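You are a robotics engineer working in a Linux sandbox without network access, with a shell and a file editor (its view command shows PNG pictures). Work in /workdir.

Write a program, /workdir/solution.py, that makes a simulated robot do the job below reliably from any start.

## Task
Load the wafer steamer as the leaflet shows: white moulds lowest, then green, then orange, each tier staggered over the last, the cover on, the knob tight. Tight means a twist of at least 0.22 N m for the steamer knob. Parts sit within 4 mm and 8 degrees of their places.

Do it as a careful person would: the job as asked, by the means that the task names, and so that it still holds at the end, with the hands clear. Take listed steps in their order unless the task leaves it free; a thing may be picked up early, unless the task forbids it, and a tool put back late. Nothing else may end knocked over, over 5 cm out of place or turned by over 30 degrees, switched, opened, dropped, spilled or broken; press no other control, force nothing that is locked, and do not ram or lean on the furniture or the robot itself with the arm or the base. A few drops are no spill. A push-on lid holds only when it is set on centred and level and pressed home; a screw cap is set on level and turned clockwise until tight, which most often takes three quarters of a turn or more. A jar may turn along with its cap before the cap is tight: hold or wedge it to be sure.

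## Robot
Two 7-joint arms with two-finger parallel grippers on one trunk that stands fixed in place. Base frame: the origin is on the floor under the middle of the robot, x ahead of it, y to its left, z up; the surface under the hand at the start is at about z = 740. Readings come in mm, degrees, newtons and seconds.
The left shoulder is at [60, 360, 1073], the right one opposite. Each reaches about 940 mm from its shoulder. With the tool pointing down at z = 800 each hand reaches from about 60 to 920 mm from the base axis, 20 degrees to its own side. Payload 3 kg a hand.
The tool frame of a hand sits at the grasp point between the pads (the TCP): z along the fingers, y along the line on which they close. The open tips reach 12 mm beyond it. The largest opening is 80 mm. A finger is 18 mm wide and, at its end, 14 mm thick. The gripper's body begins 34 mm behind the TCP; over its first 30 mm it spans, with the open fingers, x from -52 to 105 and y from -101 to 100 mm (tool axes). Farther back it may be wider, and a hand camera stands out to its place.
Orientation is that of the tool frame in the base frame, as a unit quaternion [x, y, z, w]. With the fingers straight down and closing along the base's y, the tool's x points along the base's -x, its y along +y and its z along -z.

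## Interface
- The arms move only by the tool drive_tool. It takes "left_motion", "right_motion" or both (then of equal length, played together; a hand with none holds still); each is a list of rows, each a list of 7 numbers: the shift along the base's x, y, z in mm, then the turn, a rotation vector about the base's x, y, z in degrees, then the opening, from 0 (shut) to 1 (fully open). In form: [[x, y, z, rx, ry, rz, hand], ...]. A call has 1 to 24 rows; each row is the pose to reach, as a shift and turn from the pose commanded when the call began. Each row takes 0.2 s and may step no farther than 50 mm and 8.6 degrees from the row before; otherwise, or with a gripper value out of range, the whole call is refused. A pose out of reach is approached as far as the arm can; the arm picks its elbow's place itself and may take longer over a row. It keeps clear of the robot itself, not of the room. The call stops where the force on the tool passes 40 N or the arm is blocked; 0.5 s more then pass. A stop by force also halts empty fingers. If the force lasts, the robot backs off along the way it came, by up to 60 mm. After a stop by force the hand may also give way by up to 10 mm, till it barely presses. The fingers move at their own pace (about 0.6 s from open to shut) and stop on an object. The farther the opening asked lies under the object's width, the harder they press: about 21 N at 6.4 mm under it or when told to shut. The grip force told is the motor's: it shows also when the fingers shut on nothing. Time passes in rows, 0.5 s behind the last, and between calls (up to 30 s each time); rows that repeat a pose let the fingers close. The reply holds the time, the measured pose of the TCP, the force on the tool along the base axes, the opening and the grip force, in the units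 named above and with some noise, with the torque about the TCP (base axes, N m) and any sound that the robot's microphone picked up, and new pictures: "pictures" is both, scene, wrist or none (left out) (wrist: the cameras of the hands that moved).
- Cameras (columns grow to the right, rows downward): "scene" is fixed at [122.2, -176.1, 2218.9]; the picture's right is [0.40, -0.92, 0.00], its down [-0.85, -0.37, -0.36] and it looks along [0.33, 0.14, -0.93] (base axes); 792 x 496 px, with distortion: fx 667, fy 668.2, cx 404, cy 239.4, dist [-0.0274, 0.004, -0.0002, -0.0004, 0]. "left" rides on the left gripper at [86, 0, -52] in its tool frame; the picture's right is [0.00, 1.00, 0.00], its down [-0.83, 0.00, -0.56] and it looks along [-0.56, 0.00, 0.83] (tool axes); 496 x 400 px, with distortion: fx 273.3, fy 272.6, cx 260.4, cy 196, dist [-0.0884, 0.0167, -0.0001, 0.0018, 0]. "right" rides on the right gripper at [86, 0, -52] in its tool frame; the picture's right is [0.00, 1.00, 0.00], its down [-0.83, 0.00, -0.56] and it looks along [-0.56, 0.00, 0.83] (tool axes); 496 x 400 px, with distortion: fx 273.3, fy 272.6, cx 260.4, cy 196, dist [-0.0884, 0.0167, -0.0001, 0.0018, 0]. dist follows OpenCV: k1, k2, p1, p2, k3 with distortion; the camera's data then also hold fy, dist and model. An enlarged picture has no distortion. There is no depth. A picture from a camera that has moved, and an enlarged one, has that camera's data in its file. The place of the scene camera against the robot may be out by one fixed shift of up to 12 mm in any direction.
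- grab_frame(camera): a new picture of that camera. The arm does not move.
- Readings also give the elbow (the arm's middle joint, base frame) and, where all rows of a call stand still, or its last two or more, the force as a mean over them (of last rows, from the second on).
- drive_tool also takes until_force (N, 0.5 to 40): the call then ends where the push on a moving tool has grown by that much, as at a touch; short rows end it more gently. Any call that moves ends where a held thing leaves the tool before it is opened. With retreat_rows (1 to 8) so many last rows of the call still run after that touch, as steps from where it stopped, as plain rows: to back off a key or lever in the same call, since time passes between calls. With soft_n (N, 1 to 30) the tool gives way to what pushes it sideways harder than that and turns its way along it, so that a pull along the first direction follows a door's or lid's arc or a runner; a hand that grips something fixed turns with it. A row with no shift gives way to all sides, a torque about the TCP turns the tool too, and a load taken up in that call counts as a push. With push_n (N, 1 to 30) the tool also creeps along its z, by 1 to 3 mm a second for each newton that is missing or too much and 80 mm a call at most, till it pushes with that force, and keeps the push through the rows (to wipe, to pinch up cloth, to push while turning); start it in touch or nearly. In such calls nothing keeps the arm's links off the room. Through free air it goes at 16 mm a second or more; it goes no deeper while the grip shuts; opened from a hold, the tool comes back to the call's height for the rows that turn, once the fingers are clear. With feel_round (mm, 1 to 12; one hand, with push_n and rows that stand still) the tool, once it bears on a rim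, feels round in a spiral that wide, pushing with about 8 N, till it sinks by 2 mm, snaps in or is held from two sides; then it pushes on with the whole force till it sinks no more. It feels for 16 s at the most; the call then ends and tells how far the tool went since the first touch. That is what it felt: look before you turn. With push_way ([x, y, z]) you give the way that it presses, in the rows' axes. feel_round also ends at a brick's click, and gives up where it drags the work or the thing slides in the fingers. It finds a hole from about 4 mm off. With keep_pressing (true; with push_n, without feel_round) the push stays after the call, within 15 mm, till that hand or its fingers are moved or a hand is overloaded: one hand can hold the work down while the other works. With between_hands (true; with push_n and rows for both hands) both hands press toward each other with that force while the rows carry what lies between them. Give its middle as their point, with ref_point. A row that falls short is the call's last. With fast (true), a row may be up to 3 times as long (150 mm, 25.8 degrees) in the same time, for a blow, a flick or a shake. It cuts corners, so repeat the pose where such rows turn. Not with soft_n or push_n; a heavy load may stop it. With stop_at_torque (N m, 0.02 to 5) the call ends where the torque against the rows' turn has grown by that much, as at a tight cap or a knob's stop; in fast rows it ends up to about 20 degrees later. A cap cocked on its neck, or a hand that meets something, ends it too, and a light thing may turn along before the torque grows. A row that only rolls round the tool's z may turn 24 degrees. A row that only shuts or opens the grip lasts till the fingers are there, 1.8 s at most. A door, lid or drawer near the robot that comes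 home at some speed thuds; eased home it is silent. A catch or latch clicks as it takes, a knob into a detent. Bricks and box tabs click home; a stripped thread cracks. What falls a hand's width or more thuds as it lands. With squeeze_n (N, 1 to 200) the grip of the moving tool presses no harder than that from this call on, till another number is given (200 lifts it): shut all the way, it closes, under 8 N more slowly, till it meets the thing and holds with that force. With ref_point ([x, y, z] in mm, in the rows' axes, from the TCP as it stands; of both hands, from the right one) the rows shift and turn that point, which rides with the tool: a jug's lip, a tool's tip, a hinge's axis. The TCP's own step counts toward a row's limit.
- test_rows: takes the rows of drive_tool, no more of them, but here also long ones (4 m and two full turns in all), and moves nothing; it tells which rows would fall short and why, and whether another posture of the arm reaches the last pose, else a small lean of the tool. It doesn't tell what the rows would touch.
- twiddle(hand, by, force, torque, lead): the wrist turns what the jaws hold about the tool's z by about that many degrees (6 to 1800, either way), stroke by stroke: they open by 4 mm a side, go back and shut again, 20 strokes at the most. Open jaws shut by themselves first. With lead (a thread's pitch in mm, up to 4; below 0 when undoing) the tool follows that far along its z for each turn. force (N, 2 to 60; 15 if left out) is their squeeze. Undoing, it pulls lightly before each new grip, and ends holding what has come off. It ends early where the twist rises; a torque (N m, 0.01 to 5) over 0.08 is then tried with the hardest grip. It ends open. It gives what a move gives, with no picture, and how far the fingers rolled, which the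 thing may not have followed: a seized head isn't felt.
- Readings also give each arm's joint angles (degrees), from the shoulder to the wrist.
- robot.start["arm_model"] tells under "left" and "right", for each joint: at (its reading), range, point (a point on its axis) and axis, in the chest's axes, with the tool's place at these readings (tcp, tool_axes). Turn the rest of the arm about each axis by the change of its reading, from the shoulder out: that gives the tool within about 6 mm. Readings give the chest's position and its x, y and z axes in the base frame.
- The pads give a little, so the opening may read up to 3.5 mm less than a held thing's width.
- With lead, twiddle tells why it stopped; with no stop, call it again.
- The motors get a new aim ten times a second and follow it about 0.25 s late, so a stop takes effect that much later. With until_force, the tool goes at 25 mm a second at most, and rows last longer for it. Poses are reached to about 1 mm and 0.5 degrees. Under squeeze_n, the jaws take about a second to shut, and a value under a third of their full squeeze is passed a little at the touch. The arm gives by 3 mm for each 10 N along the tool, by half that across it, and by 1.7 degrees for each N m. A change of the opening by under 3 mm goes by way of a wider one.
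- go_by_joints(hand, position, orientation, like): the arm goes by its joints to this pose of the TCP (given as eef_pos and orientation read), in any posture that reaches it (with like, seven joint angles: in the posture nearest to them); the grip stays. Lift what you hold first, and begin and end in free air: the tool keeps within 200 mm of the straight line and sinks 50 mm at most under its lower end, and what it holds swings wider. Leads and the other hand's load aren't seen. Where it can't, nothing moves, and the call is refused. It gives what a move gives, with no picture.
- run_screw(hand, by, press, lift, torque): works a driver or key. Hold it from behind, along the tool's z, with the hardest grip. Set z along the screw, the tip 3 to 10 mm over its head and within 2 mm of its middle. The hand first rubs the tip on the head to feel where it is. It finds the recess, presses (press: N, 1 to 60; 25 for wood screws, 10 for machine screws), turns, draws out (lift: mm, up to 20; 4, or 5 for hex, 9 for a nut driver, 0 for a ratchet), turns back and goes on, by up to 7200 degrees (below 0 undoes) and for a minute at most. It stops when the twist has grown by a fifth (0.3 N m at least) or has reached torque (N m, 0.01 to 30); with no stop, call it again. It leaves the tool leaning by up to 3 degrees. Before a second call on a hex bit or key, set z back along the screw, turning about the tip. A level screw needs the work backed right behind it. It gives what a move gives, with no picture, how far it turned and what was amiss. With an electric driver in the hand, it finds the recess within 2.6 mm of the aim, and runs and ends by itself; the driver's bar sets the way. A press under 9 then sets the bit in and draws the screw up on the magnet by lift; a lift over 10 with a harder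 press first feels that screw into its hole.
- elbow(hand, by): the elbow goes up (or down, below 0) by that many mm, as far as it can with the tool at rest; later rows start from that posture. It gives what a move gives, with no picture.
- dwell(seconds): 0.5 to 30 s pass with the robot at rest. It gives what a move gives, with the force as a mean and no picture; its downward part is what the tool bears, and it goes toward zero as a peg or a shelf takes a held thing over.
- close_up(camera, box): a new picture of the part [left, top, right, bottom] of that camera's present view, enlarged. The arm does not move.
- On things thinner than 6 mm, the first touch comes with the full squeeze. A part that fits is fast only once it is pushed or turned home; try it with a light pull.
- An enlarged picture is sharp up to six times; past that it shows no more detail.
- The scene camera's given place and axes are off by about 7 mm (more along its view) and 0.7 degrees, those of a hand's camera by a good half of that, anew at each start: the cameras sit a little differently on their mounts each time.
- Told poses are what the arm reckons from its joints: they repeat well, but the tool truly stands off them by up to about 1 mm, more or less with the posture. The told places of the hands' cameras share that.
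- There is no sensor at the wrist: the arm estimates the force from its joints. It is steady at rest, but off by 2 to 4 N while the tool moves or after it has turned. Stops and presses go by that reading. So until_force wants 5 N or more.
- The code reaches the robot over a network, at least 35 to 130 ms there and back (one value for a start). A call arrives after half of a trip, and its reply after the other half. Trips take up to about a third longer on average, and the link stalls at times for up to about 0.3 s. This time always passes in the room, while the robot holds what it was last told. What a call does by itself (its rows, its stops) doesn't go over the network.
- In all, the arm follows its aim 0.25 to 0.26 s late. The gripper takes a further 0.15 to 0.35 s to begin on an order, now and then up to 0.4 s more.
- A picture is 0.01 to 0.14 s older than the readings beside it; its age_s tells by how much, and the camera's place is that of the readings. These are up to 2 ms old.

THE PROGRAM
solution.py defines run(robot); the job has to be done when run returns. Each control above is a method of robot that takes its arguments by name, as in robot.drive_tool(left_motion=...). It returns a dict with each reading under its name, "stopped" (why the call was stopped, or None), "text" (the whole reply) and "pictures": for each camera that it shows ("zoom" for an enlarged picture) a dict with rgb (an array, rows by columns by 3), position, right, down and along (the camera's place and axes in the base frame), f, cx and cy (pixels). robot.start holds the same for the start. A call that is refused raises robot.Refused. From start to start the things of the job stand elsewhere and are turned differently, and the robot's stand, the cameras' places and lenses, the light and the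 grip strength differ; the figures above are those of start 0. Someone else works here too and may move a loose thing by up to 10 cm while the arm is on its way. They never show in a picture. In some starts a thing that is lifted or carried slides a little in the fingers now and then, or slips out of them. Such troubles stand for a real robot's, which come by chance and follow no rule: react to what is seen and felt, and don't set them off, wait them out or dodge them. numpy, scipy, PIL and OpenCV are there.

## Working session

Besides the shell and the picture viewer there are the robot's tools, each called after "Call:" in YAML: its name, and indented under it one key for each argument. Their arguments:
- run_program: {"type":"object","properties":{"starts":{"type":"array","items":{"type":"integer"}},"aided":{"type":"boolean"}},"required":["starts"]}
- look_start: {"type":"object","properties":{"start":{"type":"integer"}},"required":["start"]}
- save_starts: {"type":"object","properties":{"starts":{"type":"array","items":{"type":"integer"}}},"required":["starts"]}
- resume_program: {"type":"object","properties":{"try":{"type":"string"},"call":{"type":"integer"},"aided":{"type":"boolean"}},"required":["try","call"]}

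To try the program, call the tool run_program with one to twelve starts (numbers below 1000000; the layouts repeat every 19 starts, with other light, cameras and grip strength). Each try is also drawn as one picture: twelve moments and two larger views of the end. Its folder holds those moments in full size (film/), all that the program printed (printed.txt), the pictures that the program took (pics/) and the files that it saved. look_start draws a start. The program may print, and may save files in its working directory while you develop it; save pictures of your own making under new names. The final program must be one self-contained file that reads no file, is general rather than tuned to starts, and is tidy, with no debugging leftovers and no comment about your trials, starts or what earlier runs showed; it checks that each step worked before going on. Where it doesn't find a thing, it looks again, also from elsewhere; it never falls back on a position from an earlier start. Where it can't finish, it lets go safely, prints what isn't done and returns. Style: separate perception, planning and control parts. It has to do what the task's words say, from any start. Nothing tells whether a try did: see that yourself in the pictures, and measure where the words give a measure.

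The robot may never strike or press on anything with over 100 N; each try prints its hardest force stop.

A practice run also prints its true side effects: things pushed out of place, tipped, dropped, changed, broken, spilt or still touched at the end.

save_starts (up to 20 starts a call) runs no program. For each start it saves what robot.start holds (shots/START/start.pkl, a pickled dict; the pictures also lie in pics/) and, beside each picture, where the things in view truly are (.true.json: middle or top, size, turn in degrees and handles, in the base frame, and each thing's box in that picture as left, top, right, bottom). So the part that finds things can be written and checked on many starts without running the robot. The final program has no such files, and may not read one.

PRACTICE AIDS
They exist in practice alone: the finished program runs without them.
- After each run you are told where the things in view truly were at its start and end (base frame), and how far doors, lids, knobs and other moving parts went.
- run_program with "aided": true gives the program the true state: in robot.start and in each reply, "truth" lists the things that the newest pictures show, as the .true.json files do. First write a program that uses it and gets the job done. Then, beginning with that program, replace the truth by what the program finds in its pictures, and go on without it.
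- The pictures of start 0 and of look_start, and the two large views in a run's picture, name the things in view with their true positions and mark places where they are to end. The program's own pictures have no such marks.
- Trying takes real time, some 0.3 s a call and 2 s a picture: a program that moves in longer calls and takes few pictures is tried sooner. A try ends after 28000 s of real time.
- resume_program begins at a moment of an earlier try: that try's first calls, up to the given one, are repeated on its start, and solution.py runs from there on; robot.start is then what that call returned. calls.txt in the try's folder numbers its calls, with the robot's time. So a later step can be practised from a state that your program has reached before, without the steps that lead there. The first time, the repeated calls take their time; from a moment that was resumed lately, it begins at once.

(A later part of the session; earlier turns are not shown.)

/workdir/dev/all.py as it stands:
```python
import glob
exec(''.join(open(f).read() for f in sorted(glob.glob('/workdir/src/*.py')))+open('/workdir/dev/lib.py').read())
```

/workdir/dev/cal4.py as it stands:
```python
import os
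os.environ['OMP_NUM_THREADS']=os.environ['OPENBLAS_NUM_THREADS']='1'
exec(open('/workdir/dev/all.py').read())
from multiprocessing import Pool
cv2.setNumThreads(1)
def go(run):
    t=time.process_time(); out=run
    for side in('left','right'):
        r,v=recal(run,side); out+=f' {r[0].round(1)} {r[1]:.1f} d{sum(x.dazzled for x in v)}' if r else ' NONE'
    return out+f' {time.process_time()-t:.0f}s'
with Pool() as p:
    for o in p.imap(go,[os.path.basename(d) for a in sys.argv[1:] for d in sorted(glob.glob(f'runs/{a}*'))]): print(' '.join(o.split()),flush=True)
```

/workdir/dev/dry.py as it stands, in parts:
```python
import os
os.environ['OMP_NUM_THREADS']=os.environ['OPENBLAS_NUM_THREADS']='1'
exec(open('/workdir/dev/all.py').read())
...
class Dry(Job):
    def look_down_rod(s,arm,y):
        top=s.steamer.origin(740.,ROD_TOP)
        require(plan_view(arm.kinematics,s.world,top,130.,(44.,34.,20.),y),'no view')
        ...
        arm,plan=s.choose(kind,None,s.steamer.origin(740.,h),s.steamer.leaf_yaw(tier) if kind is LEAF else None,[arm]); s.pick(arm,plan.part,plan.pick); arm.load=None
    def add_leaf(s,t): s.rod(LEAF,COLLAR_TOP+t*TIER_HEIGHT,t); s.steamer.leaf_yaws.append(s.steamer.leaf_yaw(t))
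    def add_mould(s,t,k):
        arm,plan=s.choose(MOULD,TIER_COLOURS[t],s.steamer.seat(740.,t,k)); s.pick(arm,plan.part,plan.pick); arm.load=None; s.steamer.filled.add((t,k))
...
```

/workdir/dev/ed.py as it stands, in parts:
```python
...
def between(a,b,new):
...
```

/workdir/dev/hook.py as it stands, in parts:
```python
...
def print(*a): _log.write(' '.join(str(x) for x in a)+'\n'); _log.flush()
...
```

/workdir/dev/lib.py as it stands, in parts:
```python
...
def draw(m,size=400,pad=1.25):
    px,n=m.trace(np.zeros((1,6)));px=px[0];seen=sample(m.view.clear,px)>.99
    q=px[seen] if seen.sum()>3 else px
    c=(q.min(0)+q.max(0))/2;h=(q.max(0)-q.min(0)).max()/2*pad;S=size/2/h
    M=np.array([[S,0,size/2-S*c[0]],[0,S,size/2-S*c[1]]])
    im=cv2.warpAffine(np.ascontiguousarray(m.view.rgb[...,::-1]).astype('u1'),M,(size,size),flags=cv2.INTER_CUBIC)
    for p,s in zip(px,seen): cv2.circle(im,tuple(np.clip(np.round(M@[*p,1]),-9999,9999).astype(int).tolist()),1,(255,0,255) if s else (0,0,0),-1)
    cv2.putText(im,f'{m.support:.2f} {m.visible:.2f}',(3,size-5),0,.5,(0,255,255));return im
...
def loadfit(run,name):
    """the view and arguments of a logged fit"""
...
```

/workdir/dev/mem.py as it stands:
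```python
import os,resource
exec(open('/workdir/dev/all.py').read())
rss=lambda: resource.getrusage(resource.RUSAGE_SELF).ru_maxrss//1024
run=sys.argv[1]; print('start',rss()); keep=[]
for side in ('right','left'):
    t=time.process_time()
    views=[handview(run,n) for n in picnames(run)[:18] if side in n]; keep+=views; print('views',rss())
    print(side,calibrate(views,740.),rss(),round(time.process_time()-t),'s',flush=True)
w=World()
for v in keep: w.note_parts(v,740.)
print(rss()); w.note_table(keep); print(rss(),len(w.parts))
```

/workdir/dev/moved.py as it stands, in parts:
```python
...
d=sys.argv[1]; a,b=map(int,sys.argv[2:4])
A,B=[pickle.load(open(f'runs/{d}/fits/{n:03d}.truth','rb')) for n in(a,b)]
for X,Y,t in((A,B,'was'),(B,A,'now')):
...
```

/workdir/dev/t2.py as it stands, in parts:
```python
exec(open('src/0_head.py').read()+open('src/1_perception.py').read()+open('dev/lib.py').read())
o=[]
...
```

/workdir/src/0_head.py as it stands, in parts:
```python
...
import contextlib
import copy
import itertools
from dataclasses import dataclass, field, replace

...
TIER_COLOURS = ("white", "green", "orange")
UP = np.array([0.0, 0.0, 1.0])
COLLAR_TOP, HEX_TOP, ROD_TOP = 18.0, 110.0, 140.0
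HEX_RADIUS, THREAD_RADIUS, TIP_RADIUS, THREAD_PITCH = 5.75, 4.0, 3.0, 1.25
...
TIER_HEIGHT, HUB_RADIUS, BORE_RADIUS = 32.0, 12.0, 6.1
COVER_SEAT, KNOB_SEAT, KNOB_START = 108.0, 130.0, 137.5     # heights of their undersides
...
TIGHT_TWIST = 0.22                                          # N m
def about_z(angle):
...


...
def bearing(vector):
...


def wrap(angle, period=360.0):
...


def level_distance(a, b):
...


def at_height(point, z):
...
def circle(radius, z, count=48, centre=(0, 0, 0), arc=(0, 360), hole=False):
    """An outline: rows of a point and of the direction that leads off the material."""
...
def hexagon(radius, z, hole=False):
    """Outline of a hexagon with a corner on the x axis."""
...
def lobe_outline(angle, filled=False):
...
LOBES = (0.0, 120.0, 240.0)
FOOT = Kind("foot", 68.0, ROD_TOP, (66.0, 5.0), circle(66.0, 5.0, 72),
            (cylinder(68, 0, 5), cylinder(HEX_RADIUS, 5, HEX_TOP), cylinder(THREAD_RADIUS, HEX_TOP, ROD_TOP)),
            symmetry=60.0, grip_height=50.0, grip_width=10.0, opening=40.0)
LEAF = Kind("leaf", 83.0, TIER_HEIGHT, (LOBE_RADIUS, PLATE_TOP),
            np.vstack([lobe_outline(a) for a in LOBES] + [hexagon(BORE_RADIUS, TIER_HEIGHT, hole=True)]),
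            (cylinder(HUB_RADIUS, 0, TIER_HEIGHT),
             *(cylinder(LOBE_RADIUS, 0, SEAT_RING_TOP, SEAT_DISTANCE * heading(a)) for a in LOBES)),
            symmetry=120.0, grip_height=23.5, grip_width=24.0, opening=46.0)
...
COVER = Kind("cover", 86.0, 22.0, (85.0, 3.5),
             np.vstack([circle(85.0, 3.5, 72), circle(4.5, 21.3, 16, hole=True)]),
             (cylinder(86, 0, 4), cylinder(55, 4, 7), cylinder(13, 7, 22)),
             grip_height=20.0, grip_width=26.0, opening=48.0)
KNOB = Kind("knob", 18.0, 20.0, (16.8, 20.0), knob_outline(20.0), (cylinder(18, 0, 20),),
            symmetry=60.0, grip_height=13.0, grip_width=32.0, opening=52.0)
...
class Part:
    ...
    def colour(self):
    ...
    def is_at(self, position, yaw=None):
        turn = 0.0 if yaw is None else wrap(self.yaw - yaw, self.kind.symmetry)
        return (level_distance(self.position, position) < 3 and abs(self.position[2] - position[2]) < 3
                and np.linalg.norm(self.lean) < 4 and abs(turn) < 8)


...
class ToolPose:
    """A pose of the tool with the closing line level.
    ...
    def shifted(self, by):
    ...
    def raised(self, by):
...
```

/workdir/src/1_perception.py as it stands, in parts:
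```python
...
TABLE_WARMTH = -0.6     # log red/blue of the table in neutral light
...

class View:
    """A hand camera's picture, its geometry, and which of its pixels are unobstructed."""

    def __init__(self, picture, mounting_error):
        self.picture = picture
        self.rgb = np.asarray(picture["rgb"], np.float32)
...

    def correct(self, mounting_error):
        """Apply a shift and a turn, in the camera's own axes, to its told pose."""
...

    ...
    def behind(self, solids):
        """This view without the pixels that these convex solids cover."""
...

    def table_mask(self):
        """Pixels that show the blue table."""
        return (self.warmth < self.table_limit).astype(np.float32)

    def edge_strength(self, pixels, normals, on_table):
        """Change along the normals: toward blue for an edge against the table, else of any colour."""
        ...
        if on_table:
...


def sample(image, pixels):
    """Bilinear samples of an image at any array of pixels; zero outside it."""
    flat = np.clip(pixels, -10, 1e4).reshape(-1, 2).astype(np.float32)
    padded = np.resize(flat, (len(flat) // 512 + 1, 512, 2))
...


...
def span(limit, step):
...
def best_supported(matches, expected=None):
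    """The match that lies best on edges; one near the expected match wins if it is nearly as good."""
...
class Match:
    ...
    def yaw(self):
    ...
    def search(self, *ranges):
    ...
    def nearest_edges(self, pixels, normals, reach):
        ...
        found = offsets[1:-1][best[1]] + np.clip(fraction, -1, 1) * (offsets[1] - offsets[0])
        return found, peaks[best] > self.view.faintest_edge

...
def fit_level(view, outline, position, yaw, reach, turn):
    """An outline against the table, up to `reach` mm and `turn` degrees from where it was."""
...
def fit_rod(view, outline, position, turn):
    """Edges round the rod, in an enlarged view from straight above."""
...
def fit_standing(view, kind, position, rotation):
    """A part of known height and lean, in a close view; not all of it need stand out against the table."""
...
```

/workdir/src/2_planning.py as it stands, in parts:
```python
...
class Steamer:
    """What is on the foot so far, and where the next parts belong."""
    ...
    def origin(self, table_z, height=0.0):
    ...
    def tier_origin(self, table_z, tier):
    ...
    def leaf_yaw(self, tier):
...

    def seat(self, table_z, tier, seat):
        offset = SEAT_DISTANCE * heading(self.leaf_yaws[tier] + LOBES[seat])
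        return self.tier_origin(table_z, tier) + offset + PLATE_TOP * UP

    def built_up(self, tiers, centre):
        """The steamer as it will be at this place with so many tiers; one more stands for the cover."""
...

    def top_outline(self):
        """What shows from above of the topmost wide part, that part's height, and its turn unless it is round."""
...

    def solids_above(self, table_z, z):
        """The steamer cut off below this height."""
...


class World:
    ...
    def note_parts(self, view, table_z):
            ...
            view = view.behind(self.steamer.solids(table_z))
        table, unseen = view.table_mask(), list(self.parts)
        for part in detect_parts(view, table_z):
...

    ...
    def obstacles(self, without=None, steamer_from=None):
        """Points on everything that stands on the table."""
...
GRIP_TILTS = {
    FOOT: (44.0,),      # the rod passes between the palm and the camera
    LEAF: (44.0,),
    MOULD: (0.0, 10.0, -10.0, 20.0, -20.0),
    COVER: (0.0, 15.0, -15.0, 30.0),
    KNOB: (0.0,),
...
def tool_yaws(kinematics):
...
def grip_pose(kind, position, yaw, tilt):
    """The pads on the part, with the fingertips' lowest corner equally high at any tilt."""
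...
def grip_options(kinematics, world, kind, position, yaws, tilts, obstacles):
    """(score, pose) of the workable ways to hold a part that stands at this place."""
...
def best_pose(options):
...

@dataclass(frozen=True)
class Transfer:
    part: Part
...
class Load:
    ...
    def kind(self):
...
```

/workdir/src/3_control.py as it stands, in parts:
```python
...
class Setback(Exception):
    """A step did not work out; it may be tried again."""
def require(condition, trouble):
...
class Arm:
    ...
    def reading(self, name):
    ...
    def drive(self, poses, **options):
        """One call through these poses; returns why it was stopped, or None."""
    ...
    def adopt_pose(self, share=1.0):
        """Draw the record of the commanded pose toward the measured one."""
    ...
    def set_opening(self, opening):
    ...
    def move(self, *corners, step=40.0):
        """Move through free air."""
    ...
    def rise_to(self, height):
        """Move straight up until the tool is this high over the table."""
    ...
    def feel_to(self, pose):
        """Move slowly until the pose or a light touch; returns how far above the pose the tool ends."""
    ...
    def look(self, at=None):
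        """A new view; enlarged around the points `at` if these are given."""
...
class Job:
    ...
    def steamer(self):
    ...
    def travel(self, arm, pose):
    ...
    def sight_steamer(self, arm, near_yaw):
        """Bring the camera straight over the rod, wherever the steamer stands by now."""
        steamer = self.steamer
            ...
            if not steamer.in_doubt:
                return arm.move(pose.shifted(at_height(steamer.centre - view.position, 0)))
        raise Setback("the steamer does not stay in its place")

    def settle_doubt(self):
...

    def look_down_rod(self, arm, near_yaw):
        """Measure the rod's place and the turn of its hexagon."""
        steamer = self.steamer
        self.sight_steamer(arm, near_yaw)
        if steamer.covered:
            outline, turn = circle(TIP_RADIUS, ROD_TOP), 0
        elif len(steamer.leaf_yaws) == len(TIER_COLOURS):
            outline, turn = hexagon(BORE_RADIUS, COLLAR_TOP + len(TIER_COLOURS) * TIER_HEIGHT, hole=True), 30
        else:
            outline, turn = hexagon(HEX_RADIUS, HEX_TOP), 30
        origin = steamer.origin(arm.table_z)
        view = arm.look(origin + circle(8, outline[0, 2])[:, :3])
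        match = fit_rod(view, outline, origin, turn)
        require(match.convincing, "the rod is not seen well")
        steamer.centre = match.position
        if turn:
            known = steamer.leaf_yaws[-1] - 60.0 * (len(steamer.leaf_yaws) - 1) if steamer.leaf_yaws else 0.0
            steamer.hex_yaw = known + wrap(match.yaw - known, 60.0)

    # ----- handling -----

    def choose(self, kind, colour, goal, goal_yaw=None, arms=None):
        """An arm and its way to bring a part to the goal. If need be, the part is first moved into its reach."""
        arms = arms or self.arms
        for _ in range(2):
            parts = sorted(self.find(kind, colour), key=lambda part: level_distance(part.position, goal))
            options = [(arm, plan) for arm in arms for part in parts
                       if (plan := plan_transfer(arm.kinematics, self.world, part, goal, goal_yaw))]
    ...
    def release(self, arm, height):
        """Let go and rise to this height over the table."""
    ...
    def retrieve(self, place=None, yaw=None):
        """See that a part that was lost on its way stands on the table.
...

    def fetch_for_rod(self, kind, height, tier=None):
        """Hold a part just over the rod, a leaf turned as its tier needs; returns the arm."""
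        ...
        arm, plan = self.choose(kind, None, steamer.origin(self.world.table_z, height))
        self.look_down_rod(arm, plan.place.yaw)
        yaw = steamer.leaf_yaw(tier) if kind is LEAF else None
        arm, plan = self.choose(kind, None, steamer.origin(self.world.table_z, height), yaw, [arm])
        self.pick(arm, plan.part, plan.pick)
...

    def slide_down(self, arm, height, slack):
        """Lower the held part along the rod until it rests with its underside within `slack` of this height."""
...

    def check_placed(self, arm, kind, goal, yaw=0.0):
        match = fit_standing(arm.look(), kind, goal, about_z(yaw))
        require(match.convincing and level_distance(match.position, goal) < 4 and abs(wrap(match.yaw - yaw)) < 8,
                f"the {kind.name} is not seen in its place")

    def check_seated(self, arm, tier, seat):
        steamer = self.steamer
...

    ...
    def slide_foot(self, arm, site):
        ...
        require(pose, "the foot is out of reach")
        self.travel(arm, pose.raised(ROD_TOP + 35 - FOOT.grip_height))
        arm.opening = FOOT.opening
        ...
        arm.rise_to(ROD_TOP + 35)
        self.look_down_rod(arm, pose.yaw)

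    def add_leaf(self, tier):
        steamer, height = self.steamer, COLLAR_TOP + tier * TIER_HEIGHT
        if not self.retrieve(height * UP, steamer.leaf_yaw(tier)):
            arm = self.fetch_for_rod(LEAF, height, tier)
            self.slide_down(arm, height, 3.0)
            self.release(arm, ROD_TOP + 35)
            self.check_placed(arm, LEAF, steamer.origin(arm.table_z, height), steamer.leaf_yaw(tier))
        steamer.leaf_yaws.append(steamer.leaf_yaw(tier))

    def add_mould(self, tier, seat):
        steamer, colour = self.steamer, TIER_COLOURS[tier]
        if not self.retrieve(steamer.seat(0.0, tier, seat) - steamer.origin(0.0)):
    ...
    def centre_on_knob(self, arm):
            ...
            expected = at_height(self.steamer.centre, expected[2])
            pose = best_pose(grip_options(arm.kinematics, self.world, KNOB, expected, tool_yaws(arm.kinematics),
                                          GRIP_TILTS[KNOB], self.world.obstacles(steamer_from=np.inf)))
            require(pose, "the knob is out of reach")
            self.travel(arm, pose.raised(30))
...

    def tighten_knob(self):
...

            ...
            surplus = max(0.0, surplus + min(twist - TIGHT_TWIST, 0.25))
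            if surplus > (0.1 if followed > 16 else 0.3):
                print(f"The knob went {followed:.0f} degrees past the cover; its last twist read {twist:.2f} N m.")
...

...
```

```bash
cd /workdir && cp -r src src_v035 && cat dev/mk.sh dev/ed.py && python3 - <<'E'
def rep(f,a,b):
    s=open(f).read(); assert s.count(a)==1,(f,a,s.count(a)); open(f,'w').write(s.replace(a,b))
H,P,L,C=['src/'+n for n in('0_head.py','1_perception.py','2_planning.py','3_control.py')]
rep(H,"import copy\n","import copy\nimport functools\n")
rep(H,"and abs(turn) < 8)","and abs(turn) < 4)")
s=open(P).read()
a=s.index('class View:'); b=s.index('    def correct(')
s=s[:a]+'''class Colours:
    """The pixels of a picture, and what is worked out from them."""

    def __init__(self, pixels):
        self.pixels = pixels
        smooth = self.smoothed()
        warmth = np.log((smooth[..., 0] + 8) / (smooth[..., 2] + 8))
        table = warmth < np.percentile(warmth, 5) + 0.25        # the bluest thing in the picture
        self.cast = np.float32(np.clip(np.median(warmth[table]) - TABLE_WARMTH, -0.3, 0.19))
        self.warmth = warmth - self.cast
        self.dazzled = np.median(smooth[table, 1]) > 175        # too bright to tell the colours apart
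        self.faintest_edge = np.clip(2.5 * np.median(np.hypot(*self.gradients())[..., :3]), 0.7, 1.5)

    @property
    def rgb(self):
        return np.asarray(self.pixels, np.float32)

    def smoothed(self):
        return cv2.GaussianBlur(self.rgb, (0, 0), 0.9)

    @functools.lru_cache(maxsize=2)     # they are large
    def gradients(self):
        """Slopes of red, green, blue and blueness, along the rows and down the columns."""
        smooth = self.smoothed()
        red, blue = smooth[..., 0] / np.exp(self.cast), smooth[..., 2]
        channels = np.dstack([smooth, 0.8 * blue - np.minimum(red, 1.2 * blue)])
        return [cv2.Sobel(channels, cv2.CV_32F, *order, scale=1 / 8) for order in ((1, 0), (0, 1))]

    def table_mask(self):
        """Pixels that show the blue table."""
        limit = np.where(self.rgb[..., 2] > 245, max(-0.33, -0.2 - self.cast), -0.33)      # glare leaves it paler
        return (self.warmth < limit).astype(np.float32)

    def edge_strength(self, pixels, normals, on_table):
        """Change along the normals: toward blue for an edge against the table, else of any colour."""
        change = sum(sample(g, pixels) * normals[..., k:k + 1] for k, g in enumerate(self.gradients()))
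        if on_table:
            return np.maximum(change[..., 3], 0)
        return np.sqrt((change[..., :3] ** 2).mean(axis=-1))


class View:
    """A hand camera's picture, its geometry, and which of its pixels are unobstructed."""

    def __init__(self, picture, mounting_error):
        self.picture = picture
        self.colours = Colours(picture["rgb"])
        self.clear = np.zeros(picture["rgb"].shape[:2], np.float32)
        self.clear[3:-3, 3:-3] = 1
        self.correct(mounting_error)

'''+s[b:]
a=s.index('\n    def table_mask(self):',s.index('class View:')); b=s.index('\n\ndef sample(')
s=s[:a]+s[b:]
for x in('rgb','warmth','dazzled','table_mask','edge_strength'): s=s.replace('view.'+x,'view.colours.'+x)
open(P,'w').write(s)
for f in (L,C):
    s=open(f).read()
    for x in('dazzled','table_mask'): s=s.replace('view.'+x,'view.colours.'+x)
    open(f,'w').write(s)
rep(C,'''    def check_placed(self, arm, kind, goal, yaw=0.0):
        match = fit_standing(arm.look(), kind, goal, about_z(yaw))
        require(match.convincing and level_distance(match.position, goal) < 4 and abs(wrap(match.yaw - yaw)) < 8,
                f"the {kind.name} is not seen in its place")
''','''    def check_placed(self, arm, kind, goal, yaws=(0.0,)):
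        """See that a part is on the rod, turned to about one of these yaws; returns its yaw."""
        view = arm.look()
        match = best_supported(fit_standing(view, kind, goal, about_z(yaw)) for yaw in yaws)
        require(match.convincing and level_distance(match.position, goal) < 4,
                f"the {kind.name} is not seen in its place")
        return match.yaw

    def square_leaf(self, arm, goal, yaw):
        """A leaf has play on the rod: turn it by its hub until it lies in the middle of that play."""
        for _ in range(4):
            turn = wrap(yaw - self.check_placed(arm, LEAF, goal, yaw + span(7, 7)))
            if abs(turn) < 2.5:
                return
            pose = grip_pose(LEAF, goal, arm.aim.yaw, arm.aim.tilt)
            arm.move(replace(pose, position=at_height(pose.position, arm.aim.position[2])))
            require(arm.feel_to(pose) < 2, "the fingers met something above the leaf")
            arm.set_opening(0.0)
            arm.drive([grip_pose(LEAF, goal, pose.yaw + share * turn, pose.tilt) for share in (0.25, 0.5, 0.75, 1)])
            arm.set_opening(LEAF.opening)
            arm.rise_to(ROD_TOP + 35)
        raise Setback("the leaf does not stay square on the rod")
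''')
rep(C,"self.check_placed(arm, LEAF, steamer.origin(arm.table_z, height), steamer.leaf_yaw(tier))","self.square_leaf(arm, steamer.origin(arm.table_z, height), steamer.leaf_yaw(tier))")
rep(C,"if surplus > (0.1 if followed > 16 else 0.3):","if twist > TIGHT_TWIST and surplus > (0.1 if followed > 16 else 0.3):")
E
sed -i 's/m\.view\.rgb/m.view.colours.rgb/' dev/lib.py dev/hook.py; sed -i 's/x\.dazzled/x.colours.dazzled/' dev/cal4.py; awk 'length>120' src/*.py; sed -n 88,112p src/1_perception.py; python3 dev/mem.py 036_start403; grep -n "STEP [67] " runs/036_start40[58]/log.txt
```

```text
#!/bin/bash
# mk.sh LAST [RESUME state] [extra file]
cd /workdir; (cat src/*.py; echo; echo "LAST=${1:-99}"; echo "RESUME='${2:+/workdir/runs/$2}'"; cat dev/hook.py $3) > solution.py; python3 -m py_compile solution.py
import glob
def rep(old,new,count=1):
    hits=[f for f in sorted(glob.glob('/workdir/src/*.py')) if old in open(f).read()]
    assert len(hits)==1,(len(hits),old[:80])
    s=open(hits[0]).read(); assert count==0 or s.count(old)==count,(s.count(old),old[:80])
    open(hits[0],'w').write(s.replace(old,new))
def between(a,b,new):
    hits=[f for f in sorted(glob.glob('/workdir/src/*.py')) if a in open(f).read()]
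    assert len(hits)==1,(len(hits),a)
    s=open(hits[0]).read(); assert s.count(a)==1,a
    i=s.index(a); j=s.index(b,i+len(a)) if b else len(s)
    open(hits[0],'w').write(s[:i]+new+s[j:])

    def behind(self, solids):
        """This view without the pixels that these convex solids cover."""
        view = copy.copy(self)
        view.clear = self.clear.copy()
        for solid in solids:
            hull = cv2.convexHull(np.clip(self.project(solid), -3e4, 3e4).astype(np.int32))
            cv2.fillConvexPoly(view.clear, hull, 0)
            cv2.polylines(view.clear, [hull], True, 0, 5)
        return view


def sample(image, pixels):
    """Bilinear samples of an image at any array of pixels; zero outside it."""
    flat = np.clip(pixels, -10, 1e4).reshape(-1, 2).astype(np.float32)
    padded = np.resize(flat, (len(flat) // 512 + 1, 512, 2))
    values = cv2.remap(image, padded, None, cv2.INTER_LINEAR)
    return values.reshape(-1, *image.shape[2:])[:len(flat)].reshape(pixels.shape[:-1] + image.shape[2:])


def hand_solids(position, rotation, opening, margin):
    """What a hand's camera sees of its own hand, as convex solids."""
    boxes = np.concatenate([finger_boxes(opening), HAND_BOXES[:1]]) + [-margin, margin]
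    return [position + np.array(list(itertools.product(*box))) @ rotation.T for box in boxes]

start 118
views 153
runs/036_start405/log.txt:169:STEP 6 leaf 2 after call 123 real 689 cpu 86
runs/036_start405/log.txt:260:STEP 7 green mould 1 after call 184 real 913 cpu 125
runs/036_start408/log.txt:180:STEP 6 leaf 2 after call 131 real 697 cpu 87
runs/036_start408/log.txt:273:STEP 7 green mould 1 after call 195 real 917 cpu 123Traceback (most recent call last):
  File "/workdir/dev/mem.py", line 8, in <module>
    print(side,calibrate(views,740.),rss(),round(time.process_time()-t),'s',flush=True)
               ~~~~~~~~~^^^^^^^^^^^^
  File "<string>", line 597, in calibrate
  File "<string>", line 605, in adjust_mounting
  File "<string>", line 605, in <genexpr>
  File "<string>", line 549, in detect_parts
  File "<string>", line 530, in confirm
  File "<string>", line 472, in refine
  File "<string>", line 459, in misfit
  File "<string>", line 453, in nearest_edges
AttributeError: 'View' object has no attribute 'faintest_edge'
```

```bash
cd /workdir && sed -i 's/self\.view\.faintest_edge/self.view.colours.faintest_edge/' src/1_perception.py && python3 dev/mem.py 036_start403; cat > dev/t6.py <<'E'
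import os,re
os.environ['OMP_NUM_THREADS']=os.environ['OPENBLAS_NUM_THREADS']='1'
exec(open('/workdir/dev/all.py').read())
rows=[]
for d in sorted(glob.glob('runs/02[3-6]_*')+glob.glob('runs/03[346]_*')):
    run=os.path.basename(d)
    for f in sorted(glob.glob(d+'/fits/*_standing.pkl')):
        name=os.path.basename(f)[:-4]
        a=pickle.load(open(f,'rb'))[4]
        if a[0]!='leaf' or a[1][2]<753 or np.shape(a[2])!=(3,3) or a[2][2,2]<0.99999: continue
        try: T=pickle.load(open(f'{d}/fits/{name[:3]}.truth','rb')); v,(kind,pos,rot)=loadfit(run,name)
        except Exception as e: continue
        x=[x for x in T if 'leaf' in x['name'] and abs(x['centre'][2]-16-pos[2])<4]
        if not x: continue
        yaw=bearing(rot[:,0]); t=time.process_time()
        m=best_supported(fit_standing(v,kind,pos,about_z(y)) for y in yaw+span(7,7))
        rows.append((run,name[:3],round(wrap(m.yaw-yaw),1),round(wrap(m.yaw-x[0]['yaw'],60),1),round(float(m.support),2),round(float(level_distance(m.position,pos)),1),round(time.process_time()-t,1)))
print(len(rows),'err vs truth',np.abs([r[3] for r in rows]).max(),'min sup',min(r[4] for r in rows),'max d',max(r[5] for r in rows),'t',max(r[6] for r in rows))
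for r in rows:
    if abs(r[2])>1.2 or abs(r[3])>1: print(r)
E
python3 dev/t6.py
```

```text
start 118
views 153
right (array([-0.15, -2.25, -0.87,  0.33,  0.16,  0.39]), np.float64(739.8797663489268)) 210 18 s
views 210
left (array([-1.58,  4.42,  0.78, -0.27, -0.02,  0.67]), np.float64(740.1491289021873)) 233 20 s
236
236 15
115 err vs truth 30.0 min sup 0.64 max d 1.4 t 2.1
('023_start2', '028', -0.3, 29.8, 0.88, 0.4, 1.1)
('023_start2', '071', 0.2, -30.0, 0.92, 0.3, 0.5)
('023_start2', '092', -0.4, 29.7, 0.93, 0.4, 1.1)
('023_start6', '026', 0.2, -30.0, 0.81, 0.9, 0.6)
('023_start7', '026', -0.1, 29.8, 0.76, 0.2, 1.8)
('023_start7', '051', -0.1, 29.8, 0.85, 0.2, 0.0)
('023_start7', '072', -0.4, -29.6, 0.89, 0.7, 1.2)
('023_start8', '026', -0.3, 29.8, 0.86, 0.4, 1.7)
('023_start8', '047', 0.6, 29.6, 0.89, 0.5, 1.8)
('023_start8', '068', -0.2, 29.9, 0.95, 0.7, 1.9)
('025_start19', '031', -0.1, 29.6, 0.84, 0.8, 0.6)
('025_start19', '052', -0.2, -29.7, 0.94, 0.2, 0.6)
('025_start19', '073', -0.1, -29.6, 0.87, 0.7, 0.6)
('025_start20', '028', 0.4, 29.6, 0.8, 0.4, 1.8)
('025_start20', '051', 0.1, -29.6, 0.86, 0.5, 0.6)
('025_start20', '072', -0.1, -29.8, 0.94, 0.7, 0.6)
('025_start21', '028', -0.2, 29.8, 0.85, 0.7, 1.8)
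('025_start21', '049', -0.1, 29.9, 0.89, 0.7, 0.0)
('025_start21', '070', 0.1, 30.0, 0.93, 0.7, 1.7)
('025_start25', '026', -0.2, 29.8, 0.78, 0.4, 1.6)
('025_start25', '055', -0.2, 29.9, 0.93, 0.6, 1.5)
('025_start25', '076', -0.0, 29.9, 0.95, 0.3, 0.5)
('025_start26', '026', 0.1, -29.7, 0.87, 0.3, 0.5)
('025_start26', '047', 0.2, -29.8, 0.83, 0.8, 0.0)
('025_start26', '068', -0.2, 29.7, 0.94, 0.3, 1.6)
('025_start6', '026', -0.0, 29.9, 0.85, 0.4, 1.1)
('025_start6', '047', -0.1, 29.6, 0.92, 0.2, 0.5)
('025_start6', '068', -0.2, 29.6, 0.94, 0.6, 1.0)
('026_start22', '030', -0.4, -29.5, 0.88, 1.1, 1.8)
('026_start22', '053', 0.2, 29.9, 0.91, 0.2, 1.9)
('026_start22', '079', 0.1, -29.6, 0.87, 0.2, 1.7)
('026_start23', '026', -0.2, 29.6, 0.89, 0.2, 1.7)
('026_start23', '047', -7.3, 29.6, 0.81, 1.3, 0.6)
('026_start23', '068', -0.2, 29.5, 0.9, 0.4, 1.7)
('026_start24', '028', 0.2, 29.8, 0.85, 0.5, 1.8)
('026_start24', '049', 0.1, 29.7, 0.91, 0.2, 1.8)
('026_start24', '070', 0.2, 29.9, 0.85, 0.4, 1.8)
('026_start27', '026', 0.1, -29.8, 0.85, 1.0, 0.6)
('026_start27', '047', 0.5, 29.6, 0.92, 0.6, 2.0)
('026_start27', '068', 0.1, -29.9, 0.94, 0.4, 0.7)
('026_start38', '026', -0.2, 29.8, 0.82, 0.5, 1.9)
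('026_start38', '047', -0.2, 29.7, 0.93, 0.3, 0.7)
('026_start38', '081', -0.1, 29.9, 0.95, 0.4, 2.1)
('026_start39', '028', -0.0, -29.7, 0.8, 0.6, 1.9)
('026_start39', '049', -0.1, -29.7, 0.9, 0.1, 1.3)
('026_start39', '070', -0.1, -29.7, 0.87, 0.8, 0.7)
('033_start14', '028', 0.1, -30.0, 0.89, 0.8, 1.9)
('033_start14', '049', -0.4, 29.9, 0.92, 0.8, 2.0)
('033_start14', '070', -0.1, 29.8, 0.96, 0.1, 2.0)
('033_start216', '026', 4.8, 29.8, 0.64, 0.2, 2.1)
('033_start216', '047', 5.1, -29.6, 0.8, 0.5, 0.8)
('033_start216', '073', 0.1, -29.7, 0.89, 0.6, 1.3)
('033_start41', '030', -0.1, 29.9, 0.93, 1.1, 0.7)
('033_start41', '053', 0.2, -29.7, 0.84, 0.3, 0.0)
('033_start41', '076', 0.1, -29.9, 0.82, 0.2, 0.7)
('033_start65', '026', -0.3, 29.6, 0.89, 0.6, 1.9)
('033_start65', '047', 0.3, -29.5, 0.89, 0.2, 2.0)
('033_start65', '068', -0.0, -29.9, 0.95, 0.5, 2.0)
('033_start68', '026', 0.4, -29.8, 0.66, 0.1, 2.0)
('033_start68', '067', 0.2, 29.6, 0.73, 0.3, 2.0)
('034_start105', '026', 0.1, -29.9, 0.78, 1.0, 2.0)
('034_start105', '047', -0.2, 29.9, 0.91, 0.5, 2.0)
('034_start105', '068', 0.1, -29.6, 0.93, 0.3, 2.0)
('034_start236', '026', -0.4, 29.6, 0.71, 0.5, 2.0)
('034_start236', '047', 0.1, -29.6, 0.92, 0.3, 1.7)
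('034_start236', '068', 0.3, -29.7, 0.82, 0.9, 0.6)
('034_start3', '034', -0.2, -30.0, 0.82, 0.2, 0.0)
('034_start3', '057', 0.0, -29.9, 0.87, 0.5, 0.0)
('034_start3', '078', 0.2, -29.6, 0.89, 0.3, 1.7)
('034_start31', '028', 0.1, 29.5, 0.86, 0.6, 1.8)
('034_start31', '049', 0.0, 29.6, 0.94, 0.4, 0.6)
('034_start31', '072', -4.8, 29.6, 0.92, 0.1, 0.6)
('034_start47', '028', 0.2, 29.6, 0.85, 1.4, 1.7)
('034_start47', '049', 0.2, -29.7, 0.82, 0.4, 0.6)
('034_start47', '072', 0.1, -29.6, 0.9, 0.4, 1.7)
('034_start68', '026', -0.0, 29.7, 0.79, 0.4, 1.7)
('034_start68', '049', -0.1, 29.7, 0.88, 0.6, 1.7)
('034_start68', '073', -0.0, 29.7, 0.92, 0.8, 1.7)
('036_start401', '028', -0.2, 29.7, 0.82, 0.6, 0.6)
('036_start401', '049', 0.1, -30.0, 0.89, 0.4, 0.0)
('036_start401', '070', 0.2, -29.9, 0.89, 0.2, 0.6)
('036_start402', '042', -0.1, -29.5, 0.84, 0.5, 0.6)
('036_start402', '073', 0.3, 29.9, 0.82, 0.6, 0.6)
('036_start402', '103', 0.2, 29.8, 0.8, 0.4, 0.6)
('036_start404', '028', -0.2, 29.5, 0.86, 0.2, 1.1)
('036_start404', '052', 0.2, 29.9, 0.9, 0.2, 1.1)
('036_start404', '079', -0.1, 29.5, 0.89, 0.2, 0.6)
('036_start405', '026', -0.3, 29.6, 0.82, 0.3, 1.7)
('036_start405', '049', -9.1, 29.8, 0.89, 0.4, 1.2)
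('036_start405', '054', -0.0, 29.8, 0.89, 0.3, 0.0)
('036_start405', '061', 0.2, 29.8, 0.93, 0.2, 0.6)
('036_start405', '082', 0.7, -29.6, 0.94, 0.3, 0.6)
('036_start406', '026', -0.1, 29.8, 0.67, 0.4, 1.7)
('036_start406', '047', 0.0, 29.9, 0.87, 0.9, 0.0)
('036_start406', '068', 0.1, 30.0, 0.91, 0.2, 0.6)
('036_start408', '028', -0.3, -29.9, 0.87, 0.2, 1.6)
('036_start408', '049', -8.2, -29.8, 0.81, 0.6, 1.2)
('036_start408', '054', -0.0, -29.9, 0.84, 0.5, 0.0)
('036_start408', '061', -0.2, -29.9, 0.91, 0.5, 1.8)
('036_start408', '084', 0.1, -29.9, 0.93, 0.3, 1.9)
('036_start412', '030', -0.1, 29.7, 0.86, 0.1, 0.6)
('036_start412', '051', 0.3, -30.0, 0.86, 0.5, 0.0)
('036_start412', '072', -0.1, 29.6, 0.94, 0.2, 1.9)
('036_start413', '028', 0.0, 30.0, 0.77, 0.7, 1.9)
('036_start413', '052', -0.0, 29.9, 0.81, 0.4, 0.0)
('036_start413', '073', 0.2, -29.8, 0.92, 0.5, 1.9)
('036_start414', '026', 0.6, -29.6, 0.82, 0.2, 1.9)
('036_start414', '059', 0.1, 29.9, 0.88, 0.1, 1.9)
('036_start414', '080', 0.1, 29.8, 0.91, 0.4, 0.7)
('036_start415', '032', 0.0, -29.8, 0.83, 0.2, 0.0)
('036_start415', '053', -0.3, 29.9, 0.91, 0.4, 2.0)
('036_start415', '074', 0.3, -29.6, 0.89, 0.2, 0.7)
('036_start417', '026', 0.2, 30.0, 0.88, 0.5, 1.9)
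('036_start417', '047', 0.2, -30.0, 0.88, 0.6, 1.9)
('036_start417', '076', -0.0, 29.7, 0.96, 0.6, 1.9)
```

```bash
cd /workdir && cat > dev/e6.py <<'E'
def extra(job,robot):
    arm=min(job.arms,key=lambda a:level_distance(robot.start[a.side+'_eef_pos'],job.steamer.centre))
    for a in job.arms:
        a.reply=robot.start; a.aim=ToolPose(a.reading('eef_pos'),-60.); a.adopt_pose()
    arm.opening=LEAF.opening; job.busy_arm=arm; s=job.steamer
    job.square_leaf(arm,s.origin(arm.table_z,COLLAR_TOP+TIER_HEIGHT),s.leaf_yaw(1))
    sys.stdout.write('squared')
E
dev/mk.sh 6 036_start405/state6.pkl dev/e6.py
```

```text
(no output)
```

Call:
resume_program:
  try: "036_start405"
  call: 142
  aided: true

```text
start 405: the program ran to its end; ended at 330 s after 8 calls; force stops 0; side effects: none; picture: runs/037_start405/film.png
truly, at the start (base frame, mm): steamer foot middle [601.0, 40.0, 810.0], turned -109.0 degrees; steamer leaf middle [453.0, 256.0, 756.0], turned -136.0 degrees; white sago mould middle [446.0, -127.0, 749.0], turned 105.0 degrees; white sago mould middle [630.0, -303.0, 749.0], turned 30.0 degrees; white sago mould middle [532.0, -104.0, 749.0], turned 169.0 degrees; steamer leaf middle [677.0, 257.0, 756.0], turned -57.0 degrees; green sago mould middle [458.0, -2.0, 749.0], turned -16.0 degrees; green sago mould middle [472.0, -242.0, 749.0], turned 117.0 degrees; green sago mould middle [454.0, -440.0, 749.0], turned -110.0 degrees; steamer leaf middle [550.0, 473.0, 756.0], turned 178.0 degrees; orange sago mould middle [768.0, 28.0, 749.0], turned 91.0 degrees; orange sago mould middle [476.0, -354.0, 749.0], turned 115.0 degrees; orange sago mould middle [671.0, -433.0, 749.0], turned -3.0 degrees; drip cover middle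 [686.0, -162.0, 751.0], turned -93.0 degrees; steamer knob middle [435.0, 72.0, 750.0], turned -141.0 degrees; leaflet middle [939.0, 49.0, 873.0], turned -84.0 degrees
truly, at the end (base frame, mm): steamer foot middle [602.0, 41.0, 810.0], turned -109.0 degrees; steamer leaf middle [590.0, 45.0, 806.0], turned -110.0 degrees; white sago mould middle [593.0, 90.0, 770.0], turned 146.0 degrees; white sago mould middle [563.0, 8.0, 770.0], turned -171.0 degrees; white sago mould middle [650.0, 23.0, 770.0], turned 169.0 degrees; steamer leaf middle [593.0, 32.0, 774.0], turned -50.0 degrees; green sago mould middle [458.0, -2.0, 749.0], turned -16.0 degrees; green sago mould middle [472.0, -242.0, 749.0], turned 117.0 degrees; green sago mould middle [454.0, -440.0, 749.0], turned -110.0 degrees; steamer leaf middle [550.0, 473.0, 756.0], turned 178.0 degrees; orange sago mould middle [768.0, 28.0, 749.0], turned 91.0 degrees; orange sago mould middle [476.0, -354.0, 749.0], turned 115.0 degrees; orange sago mould middle [671.0, -433.0, 749.0], turned -3.0 degrees; drip cover middle [686.0, -162.0, 751.0], turned -93.0 degrees; steamer knob middle [435.0, 72.0, 750.0], turned -141.0 degrees; leaflet middle [939.0, 49.0, 873.0], turned -84.0 degrees
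squared
```

```bash
cd /workdir && python3 - <<'E'
exec(open('dev/ed.py').read())
rep("and abs(turn) < 4)","and abs(turn) < 8)")
between("    def square_leaf(","    def check_seated(","")
rep('''    def seat(self, table_z, tier, seat):
        offset''','''    @property
    def top_tier(self):
        return len(self.leaf_yaws) - 1

    @property
    def skew(self):
        """How far the top leaf is turned from the middle of its play on the rod."""
        return wrap(self.leaf_yaws[-1] - self.hex_yaw, 60.0) if self.leaf_yaws else 0.0

    def seat(self, table_z, tier, seat):
        offset''')
between("    def top_outline(self):","    def solids_above(",'''    def leaf_outline(self, tier):
        return np.vstack([lobe_outline(angle, (tier, seat) in self.filled) for seat, angle in enumerate(LOBES)])

    def top_outline(self):
        """What shows from above of the topmost wide part, that part's height, and its turn unless it is round."""
        if self.covered:
            return circle(*COVER.disc, 72), COVER_SEAT, None
        if not self.leaf_yaws:
            return FOOT.outline, 0.0, None
        return self.leaf_outline(self.top_tier), COLLAR_TOP + self.top_tier * TIER_HEIGHT, self.leaf_yaws[-1]

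''')
rep('''        """Bring the camera straight over the rod, wherever the steamer stands by now."""''',
    '''        """Bring the camera straight over the rod, wherever the steamer stands by now; returns a view of it all."""''')
rep('''                return arm.move(pose.shifted(at_height(steamer.centre - view.position, 0)))
''','''                arm.move(pose.shifted(at_height(steamer.centre - view.position, 0)))
                return view
''')
between("    def look_down_rod(","    # ----- handling -----",'''    def look_down_rod(self, arm, near_yaw):
        """Measure the rod's place and the turn of its hexagon."""
        steamer = self.steamer
        overview = self.sight_steamer(arm, near_yaw)
        rough_yaw = steamer.leaf_yaws[-1] - 60.0 * steamer.top_tier if steamer.leaf_yaws else 0.0
        if steamer.covered:
            self.centre_rod(arm, circle(TIP_RADIUS, ROD_TOP), 0)
        elif len(steamer.leaf_yaws) < len(TIER_COLOURS):
            seen_yaw = self.centre_rod(arm, hexagon(HEX_RADIUS, HEX_TOP), 30)
            steamer.hex_yaw = rough_yaw + wrap(seen_yaw - rough_yaw, 60.0)
        else:       # the top hub hides the hexagon, but the middle leaf was squared on it
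            self.centre_rod(arm, hexagon(BORE_RADIUS, COLLAR_TOP + len(TIER_COLOURS) * TIER_HEIGHT, hole=True), 30)
            past_top_tier = overview.behind(steamer.solids_above(arm.table_z, steamer.tier_origin(arm.table_z, 2)[2]))
            middle = fit_level(past_top_tier, steamer.leaf_outline(1), steamer.tier_origin(arm.table_z, 1),
                               rough_yaw + 60.0, 8, 8)
            if middle.convincing:
                steamer.hex_yaw = middle.yaw - 60.0

    def centre_rod(self, arm, outline, turn):
        """Fit an outline round the rod in an enlarged view; returns its yaw."""
        origin = self.steamer.origin(arm.table_z)
        match = fit_rod(arm.look(origin + circle(8, outline[0, 2])[:, :3]), outline, origin, turn)
        require(match.convincing, "the rod is not seen well")
        self.steamer.centre = match.position
        return match.yaw

''')
rep('''    def fetch_for_rod(self, kind, height, tier=None):''','''    def nudge(self, arm, kind, pose, goal):
        """Take the foot or a leaf from beside the rod, move the tool to the goal and let go."""
        self.travel(arm, replace(pose, position=at_height(pose.position, arm.table_z + ROD_TOP + 37)))
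        arm.opening = kind.opening
        require(arm.feel_to(pose) < 3, "the fingers met something beside the rod")
        arm.set_opening(0.0)
        arm.move(goal, step=5)
        arm.set_opening(kind.opening)
        arm.rise_to(ROD_TOP + 35)

    def square_top_leaf(self, arm, near_yaw):
        """Turn a loaded leaf by its hub until it lies in the middle of its play on the rod."""
        steamer = self.steamer
        for _ in range(3):
            if abs(steamer.skew) < 2.5:
                return
            over_moulds = steamer.tier_origin(arm.table_z, steamer.top_tier) + 9 * UP
            pose = plan_grip_on_rod(arm.kinematics, self.world, LEAF, over_moulds)
            require(pose, "the leaf is out of reach")
            self.nudge(arm, LEAF, pose, grip_pose(LEAF, over_moulds, pose.yaw - steamer.skew, pose.tilt))
            self.look_down_rod(arm, near_yaw)
        require(abs(steamer.skew) < 6, "the leaf stays askew on the rod")

    def fetch_for_rod(self, kind, height, tier=None):''')
rep('''        self.look_down_rod(arm, plan.place.yaw)
''','''        self.look_down_rod(arm, plan.place.yaw)
        self.square_top_leaf(arm, plan.place.yaw)
''')
between('''        self.travel(arm, pose.raised(ROD_TOP + 35 - FOOT.grip_height))''','''        self.look_down_rod(arm, pose.yaw)''','''        self.nudge(arm, FOOT, pose, pose.shifted(at_height(site - foot.position, 0)))
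        self.steamer.centre = site
''')
between("    def add_leaf(","    def add_mould(",'''    def add_leaf(self, tier):
        steamer, height = self.steamer, COLLAR_TOP + tier * TIER_HEIGHT
        yaw = steamer.leaf_yaw(tier)
        if not self.retrieve(height * UP, yaw):
            arm = self.fetch_for_rod(LEAF, height, tier)
            self.slide_down(arm, height, 3.0)
            self.release(arm, ROD_TOP + 35)
            yaw = self.check_placed(arm, LEAF, steamer.origin(arm.table_z, height), steamer.leaf_yaw(tier) + span(7, 7))
        steamer.leaf_yaws.append(yaw)

''')
rep('''            pose = best_pose(grip_options(arm.kinematics, self.world, KNOB, expected, tool_yaws(arm.kinematics),
                                          GRIP_TILTS[KNOB], self.world.obstacles(steamer_from=np.inf)))
''','''            pose = plan_grip_on_rod(arm.kinematics, self.world, KNOB, expected)
''')
rep('''@dataclass(frozen=True)
class Transfer:''','''def plan_grip_on_rod(kinematics, world, kind, position):
    """A grip on a part that sits on the rod; or None."""
    return best_pose(grip_options(kinematics, world, kind, position, tool_yaws(kinematics), GRIP_TILTS[kind],
                                  world.obstacles(steamer_from=np.inf)))


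@dataclass(frozen=True)
class Transfer:''')
E
awk 'length>120' src/*.py
cat > dev/t7.py <<'E'
import os,re
os.environ['OMP_NUM_THREADS']=os.environ['OPENBLAS_NUM_THREADS']='1'
exec(open('/workdir/dev/all.py').read())
for d in sorted(glob.glob('runs/02[3-6]_*')+glob.glob('runs/03[346]_*')):
    run=os.path.basename(d); L=open(d+'/log.txt').read()
    if 'STEP 14' not in L: continue
    L=L[L.index('STEP 14'):]
    n=int(re.search(r'FIT (\d+) fit_rod',L)[1])-1
    try: T=pickle.load(open(f'{d}/fits/{n:03d}.truth','rb')); v,a=loadfit(run,f'{n:03d}_level')
    except Exception as e: continue
    c=np.array(re.search(r'fit_rod \[([^\]]*)\]',L)[1].split(),float); top=float(re.findall(rf'FIT {n} fit_level .* yaw (\S+)',L)[-1])
    z=a[1][2]-82; s=Steamer(c); s.hex_yaw=top-120; s=s.built_up(3,c); s.hex_yaw=top-120
    tr={x['centre'][2]:x['yaw'] for x in T if 'steamer leaf' in x['name']}
    out=[]
    for off in(0,-10,10):
        m=fit_level(v.behind(s.solids_above(z,s.tier_origin(z,2)[2])),s.leaf_outline(1),s.tier_origin(z,1),top-60+off,8,8)
        out.append(f'{wrap(m.yaw-tr.get(806,999)-30,60):.1f} {m.support:.2f}/{m.visible:.2f}')
    print(run,f'top err {wrap(top-tr.get(838,999)-30,60):.1f}',out)
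E
python3 dev/t7.py
```

```text
023_start2 top err 0.0 ['0.5 0.56/0.75', '0.3 0.50/0.74', '0.5 0.54/0.75']
023_start8 top err -0.1 ['-0.4 0.73/0.75', '-0.4 0.73/0.75', '-0.4 0.73/0.75']
025_start19 top err -0.5 ['-0.1 1.00/0.79', '-0.1 1.00/0.79', '-0.0 1.00/0.79']
025_start20 top err 0.5 ['0.4 0.98/0.76', '0.3 0.98/0.76', '0.4 0.98/0.76']
025_start21 top err 0.2 ['-0.2 1.00/0.77', '-0.2 1.00/0.77', '-0.1 1.00/0.77']
025_start25 top err -0.2 ['0.2 1.00/0.75', '0.2 0.98/0.75', '0.2 1.00/0.75']
025_start26 top err -0.1 ['-0.0 1.00/0.76', '-0.1 1.00/0.76', '-0.0 1.00/0.76']
025_start6 top err 0.3 ['-0.3 1.00/0.76', '-0.3 1.00/0.76', '-0.2 1.00/0.76']
026_start22 top err 0.2 ['0.3 1.00/0.76', '0.2 1.00/0.76', '0.3 1.00/0.76']
026_start23 top err -0.5 ['0.0 1.00/0.75', '0.0 1.00/0.75', '0.2 1.00/0.75']
026_start24 top err 0.2 ['-0.5 1.00/0.76', '-0.5 1.00/0.76', '-0.4 1.00/0.76']
026_start27 top err 0.5 ['0.5 1.00/0.77', '0.5 1.00/0.77', '0.5 1.00/0.77']
026_start38 top err -0.3 ['0.5 1.00/0.76', '0.3 1.00/0.76', '0.5 1.00/0.76']
026_start39 top err 0.7 ['0.4 1.00/0.79', '0.4 1.00/0.79', '0.4 1.00/0.79']
033_start14 top err -0.4 ['-0.2 1.00/0.76', '-0.3 1.00/0.76', '-0.2 1.00/0.76']
033_start216 top err 0.2 ['-0.4 1.00/0.75', '-7.0 0.45/0.76', '-0.4 1.00/0.75']
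033_start41 top err 0.2 ['-0.0 1.00/0.75', '-0.0 1.00/0.75', '-0.0 1.00/0.75']
033_start65 top err -0.3 ['0.3 1.00/0.79', '0.3 1.00/0.79', '0.4 1.00/0.77']
034_start105 top err -0.1 ['-0.2 1.00/0.76', '-0.2 1.00/0.76', '-0.2 1.00/0.76']
034_start236 top err 0.5 ['-0.5 0.97/0.77', '-0.6 0.98/0.77', '-0.5 0.98/0.76']
034_start3 top err 0.6 ['-0.2 1.00/0.75', '-0.2 1.00/0.75', '-0.2 1.00/0.75']
034_start31 top err -0.3 ['-0.3 1.00/0.75', '-0.4 1.00/0.75', '-0.3 1.00/0.75']
034_start47 top err 0.4 ['0.0 1.00/0.76', '0.0 1.00/0.76', '0.1 1.00/0.76']
034_start68 top err 0.4 ['-0.1 0.85/0.77', '-0.2 0.85/0.77', '2.8 0.55/0.77']
036_start401 top err 0.1 ['0.6 1.00/0.75', '0.5 1.00/0.75', '0.6 1.00/0.75']
036_start402 top err 0.0 ['0.3 1.00/0.79', '0.3 1.00/0.79', '0.3 1.00/0.79']
036_start404 top err -0.1 ['0.0 0.98/0.79', '0.0 0.98/0.79', '0.1 0.98/0.79']
036_start405 top err 0.0 ['-0.6 0.97/0.77', '-0.6 0.97/0.77', '-0.6 0.97/0.77']
036_start406 top err -0.7 ['0.0 0.97/0.77', '-0.1 0.98/0.77', '0.0 0.97/0.77']
036_start408 top err 0.1 ['-0.1 1.00/0.77', '-0.1 1.00/0.77', '-0.0 1.00/0.77']
036_start412 top err -0.4 ['-0.0 0.98/0.76', '-0.0 0.98/0.76', '0.0 0.98/0.76']
036_start413 top err 0.4 ['-0.4 1.00/0.76', '-0.4 1.00/0.76', '-0.4 1.00/0.76']
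036_start414 top err 0.1 ['-0.3 0.98/0.75', '-0.3 0.98/0.75', '-0.2 0.98/0.75']
036_start415 top err 0.4 ['-0.3 0.98/0.77', '-0.4 0.98/0.77', '-0.3 1.00/0.77']
036_start417 top err 0.2 ['-0.3 0.97/0.77', '-0.3 0.97/0.77', '-0.2 0.97/0.77']
```

```bash
cd /workdir && python3 - <<'E'
exec(open('dev/ed.py').read())
rep("            if middle.convincing:\n","            if middle.convincing and middle.support > 0.7:\n")
E
grep -n "STEP 1[045] " runs/034_start31/log.txt runs/033_start216/log.txt; dev/mk.sh 15 034_start31/state14.pkl
```

```text
runs/034_start31/log.txt:303:STEP 10 leaf 3 after call 214 real 719 cpu 86
runs/034_start31/log.txt:416:STEP 14 cover after call 289 real 953 cpu 95
runs/034_start31/log.txt:446:STEP 15 knob after call 308 real 1011 cpu 98
runs/033_start216/log.txt:307:STEP 10 leaf 3 after call 219 real 556 cpu 62
runs/033_start216/log.txt:423:STEP 14 cover after call 297 real 764 cpu 74
runs/033_start216/log.txt:453:STEP 15 knob after call 316 real 812 cpu 78
```

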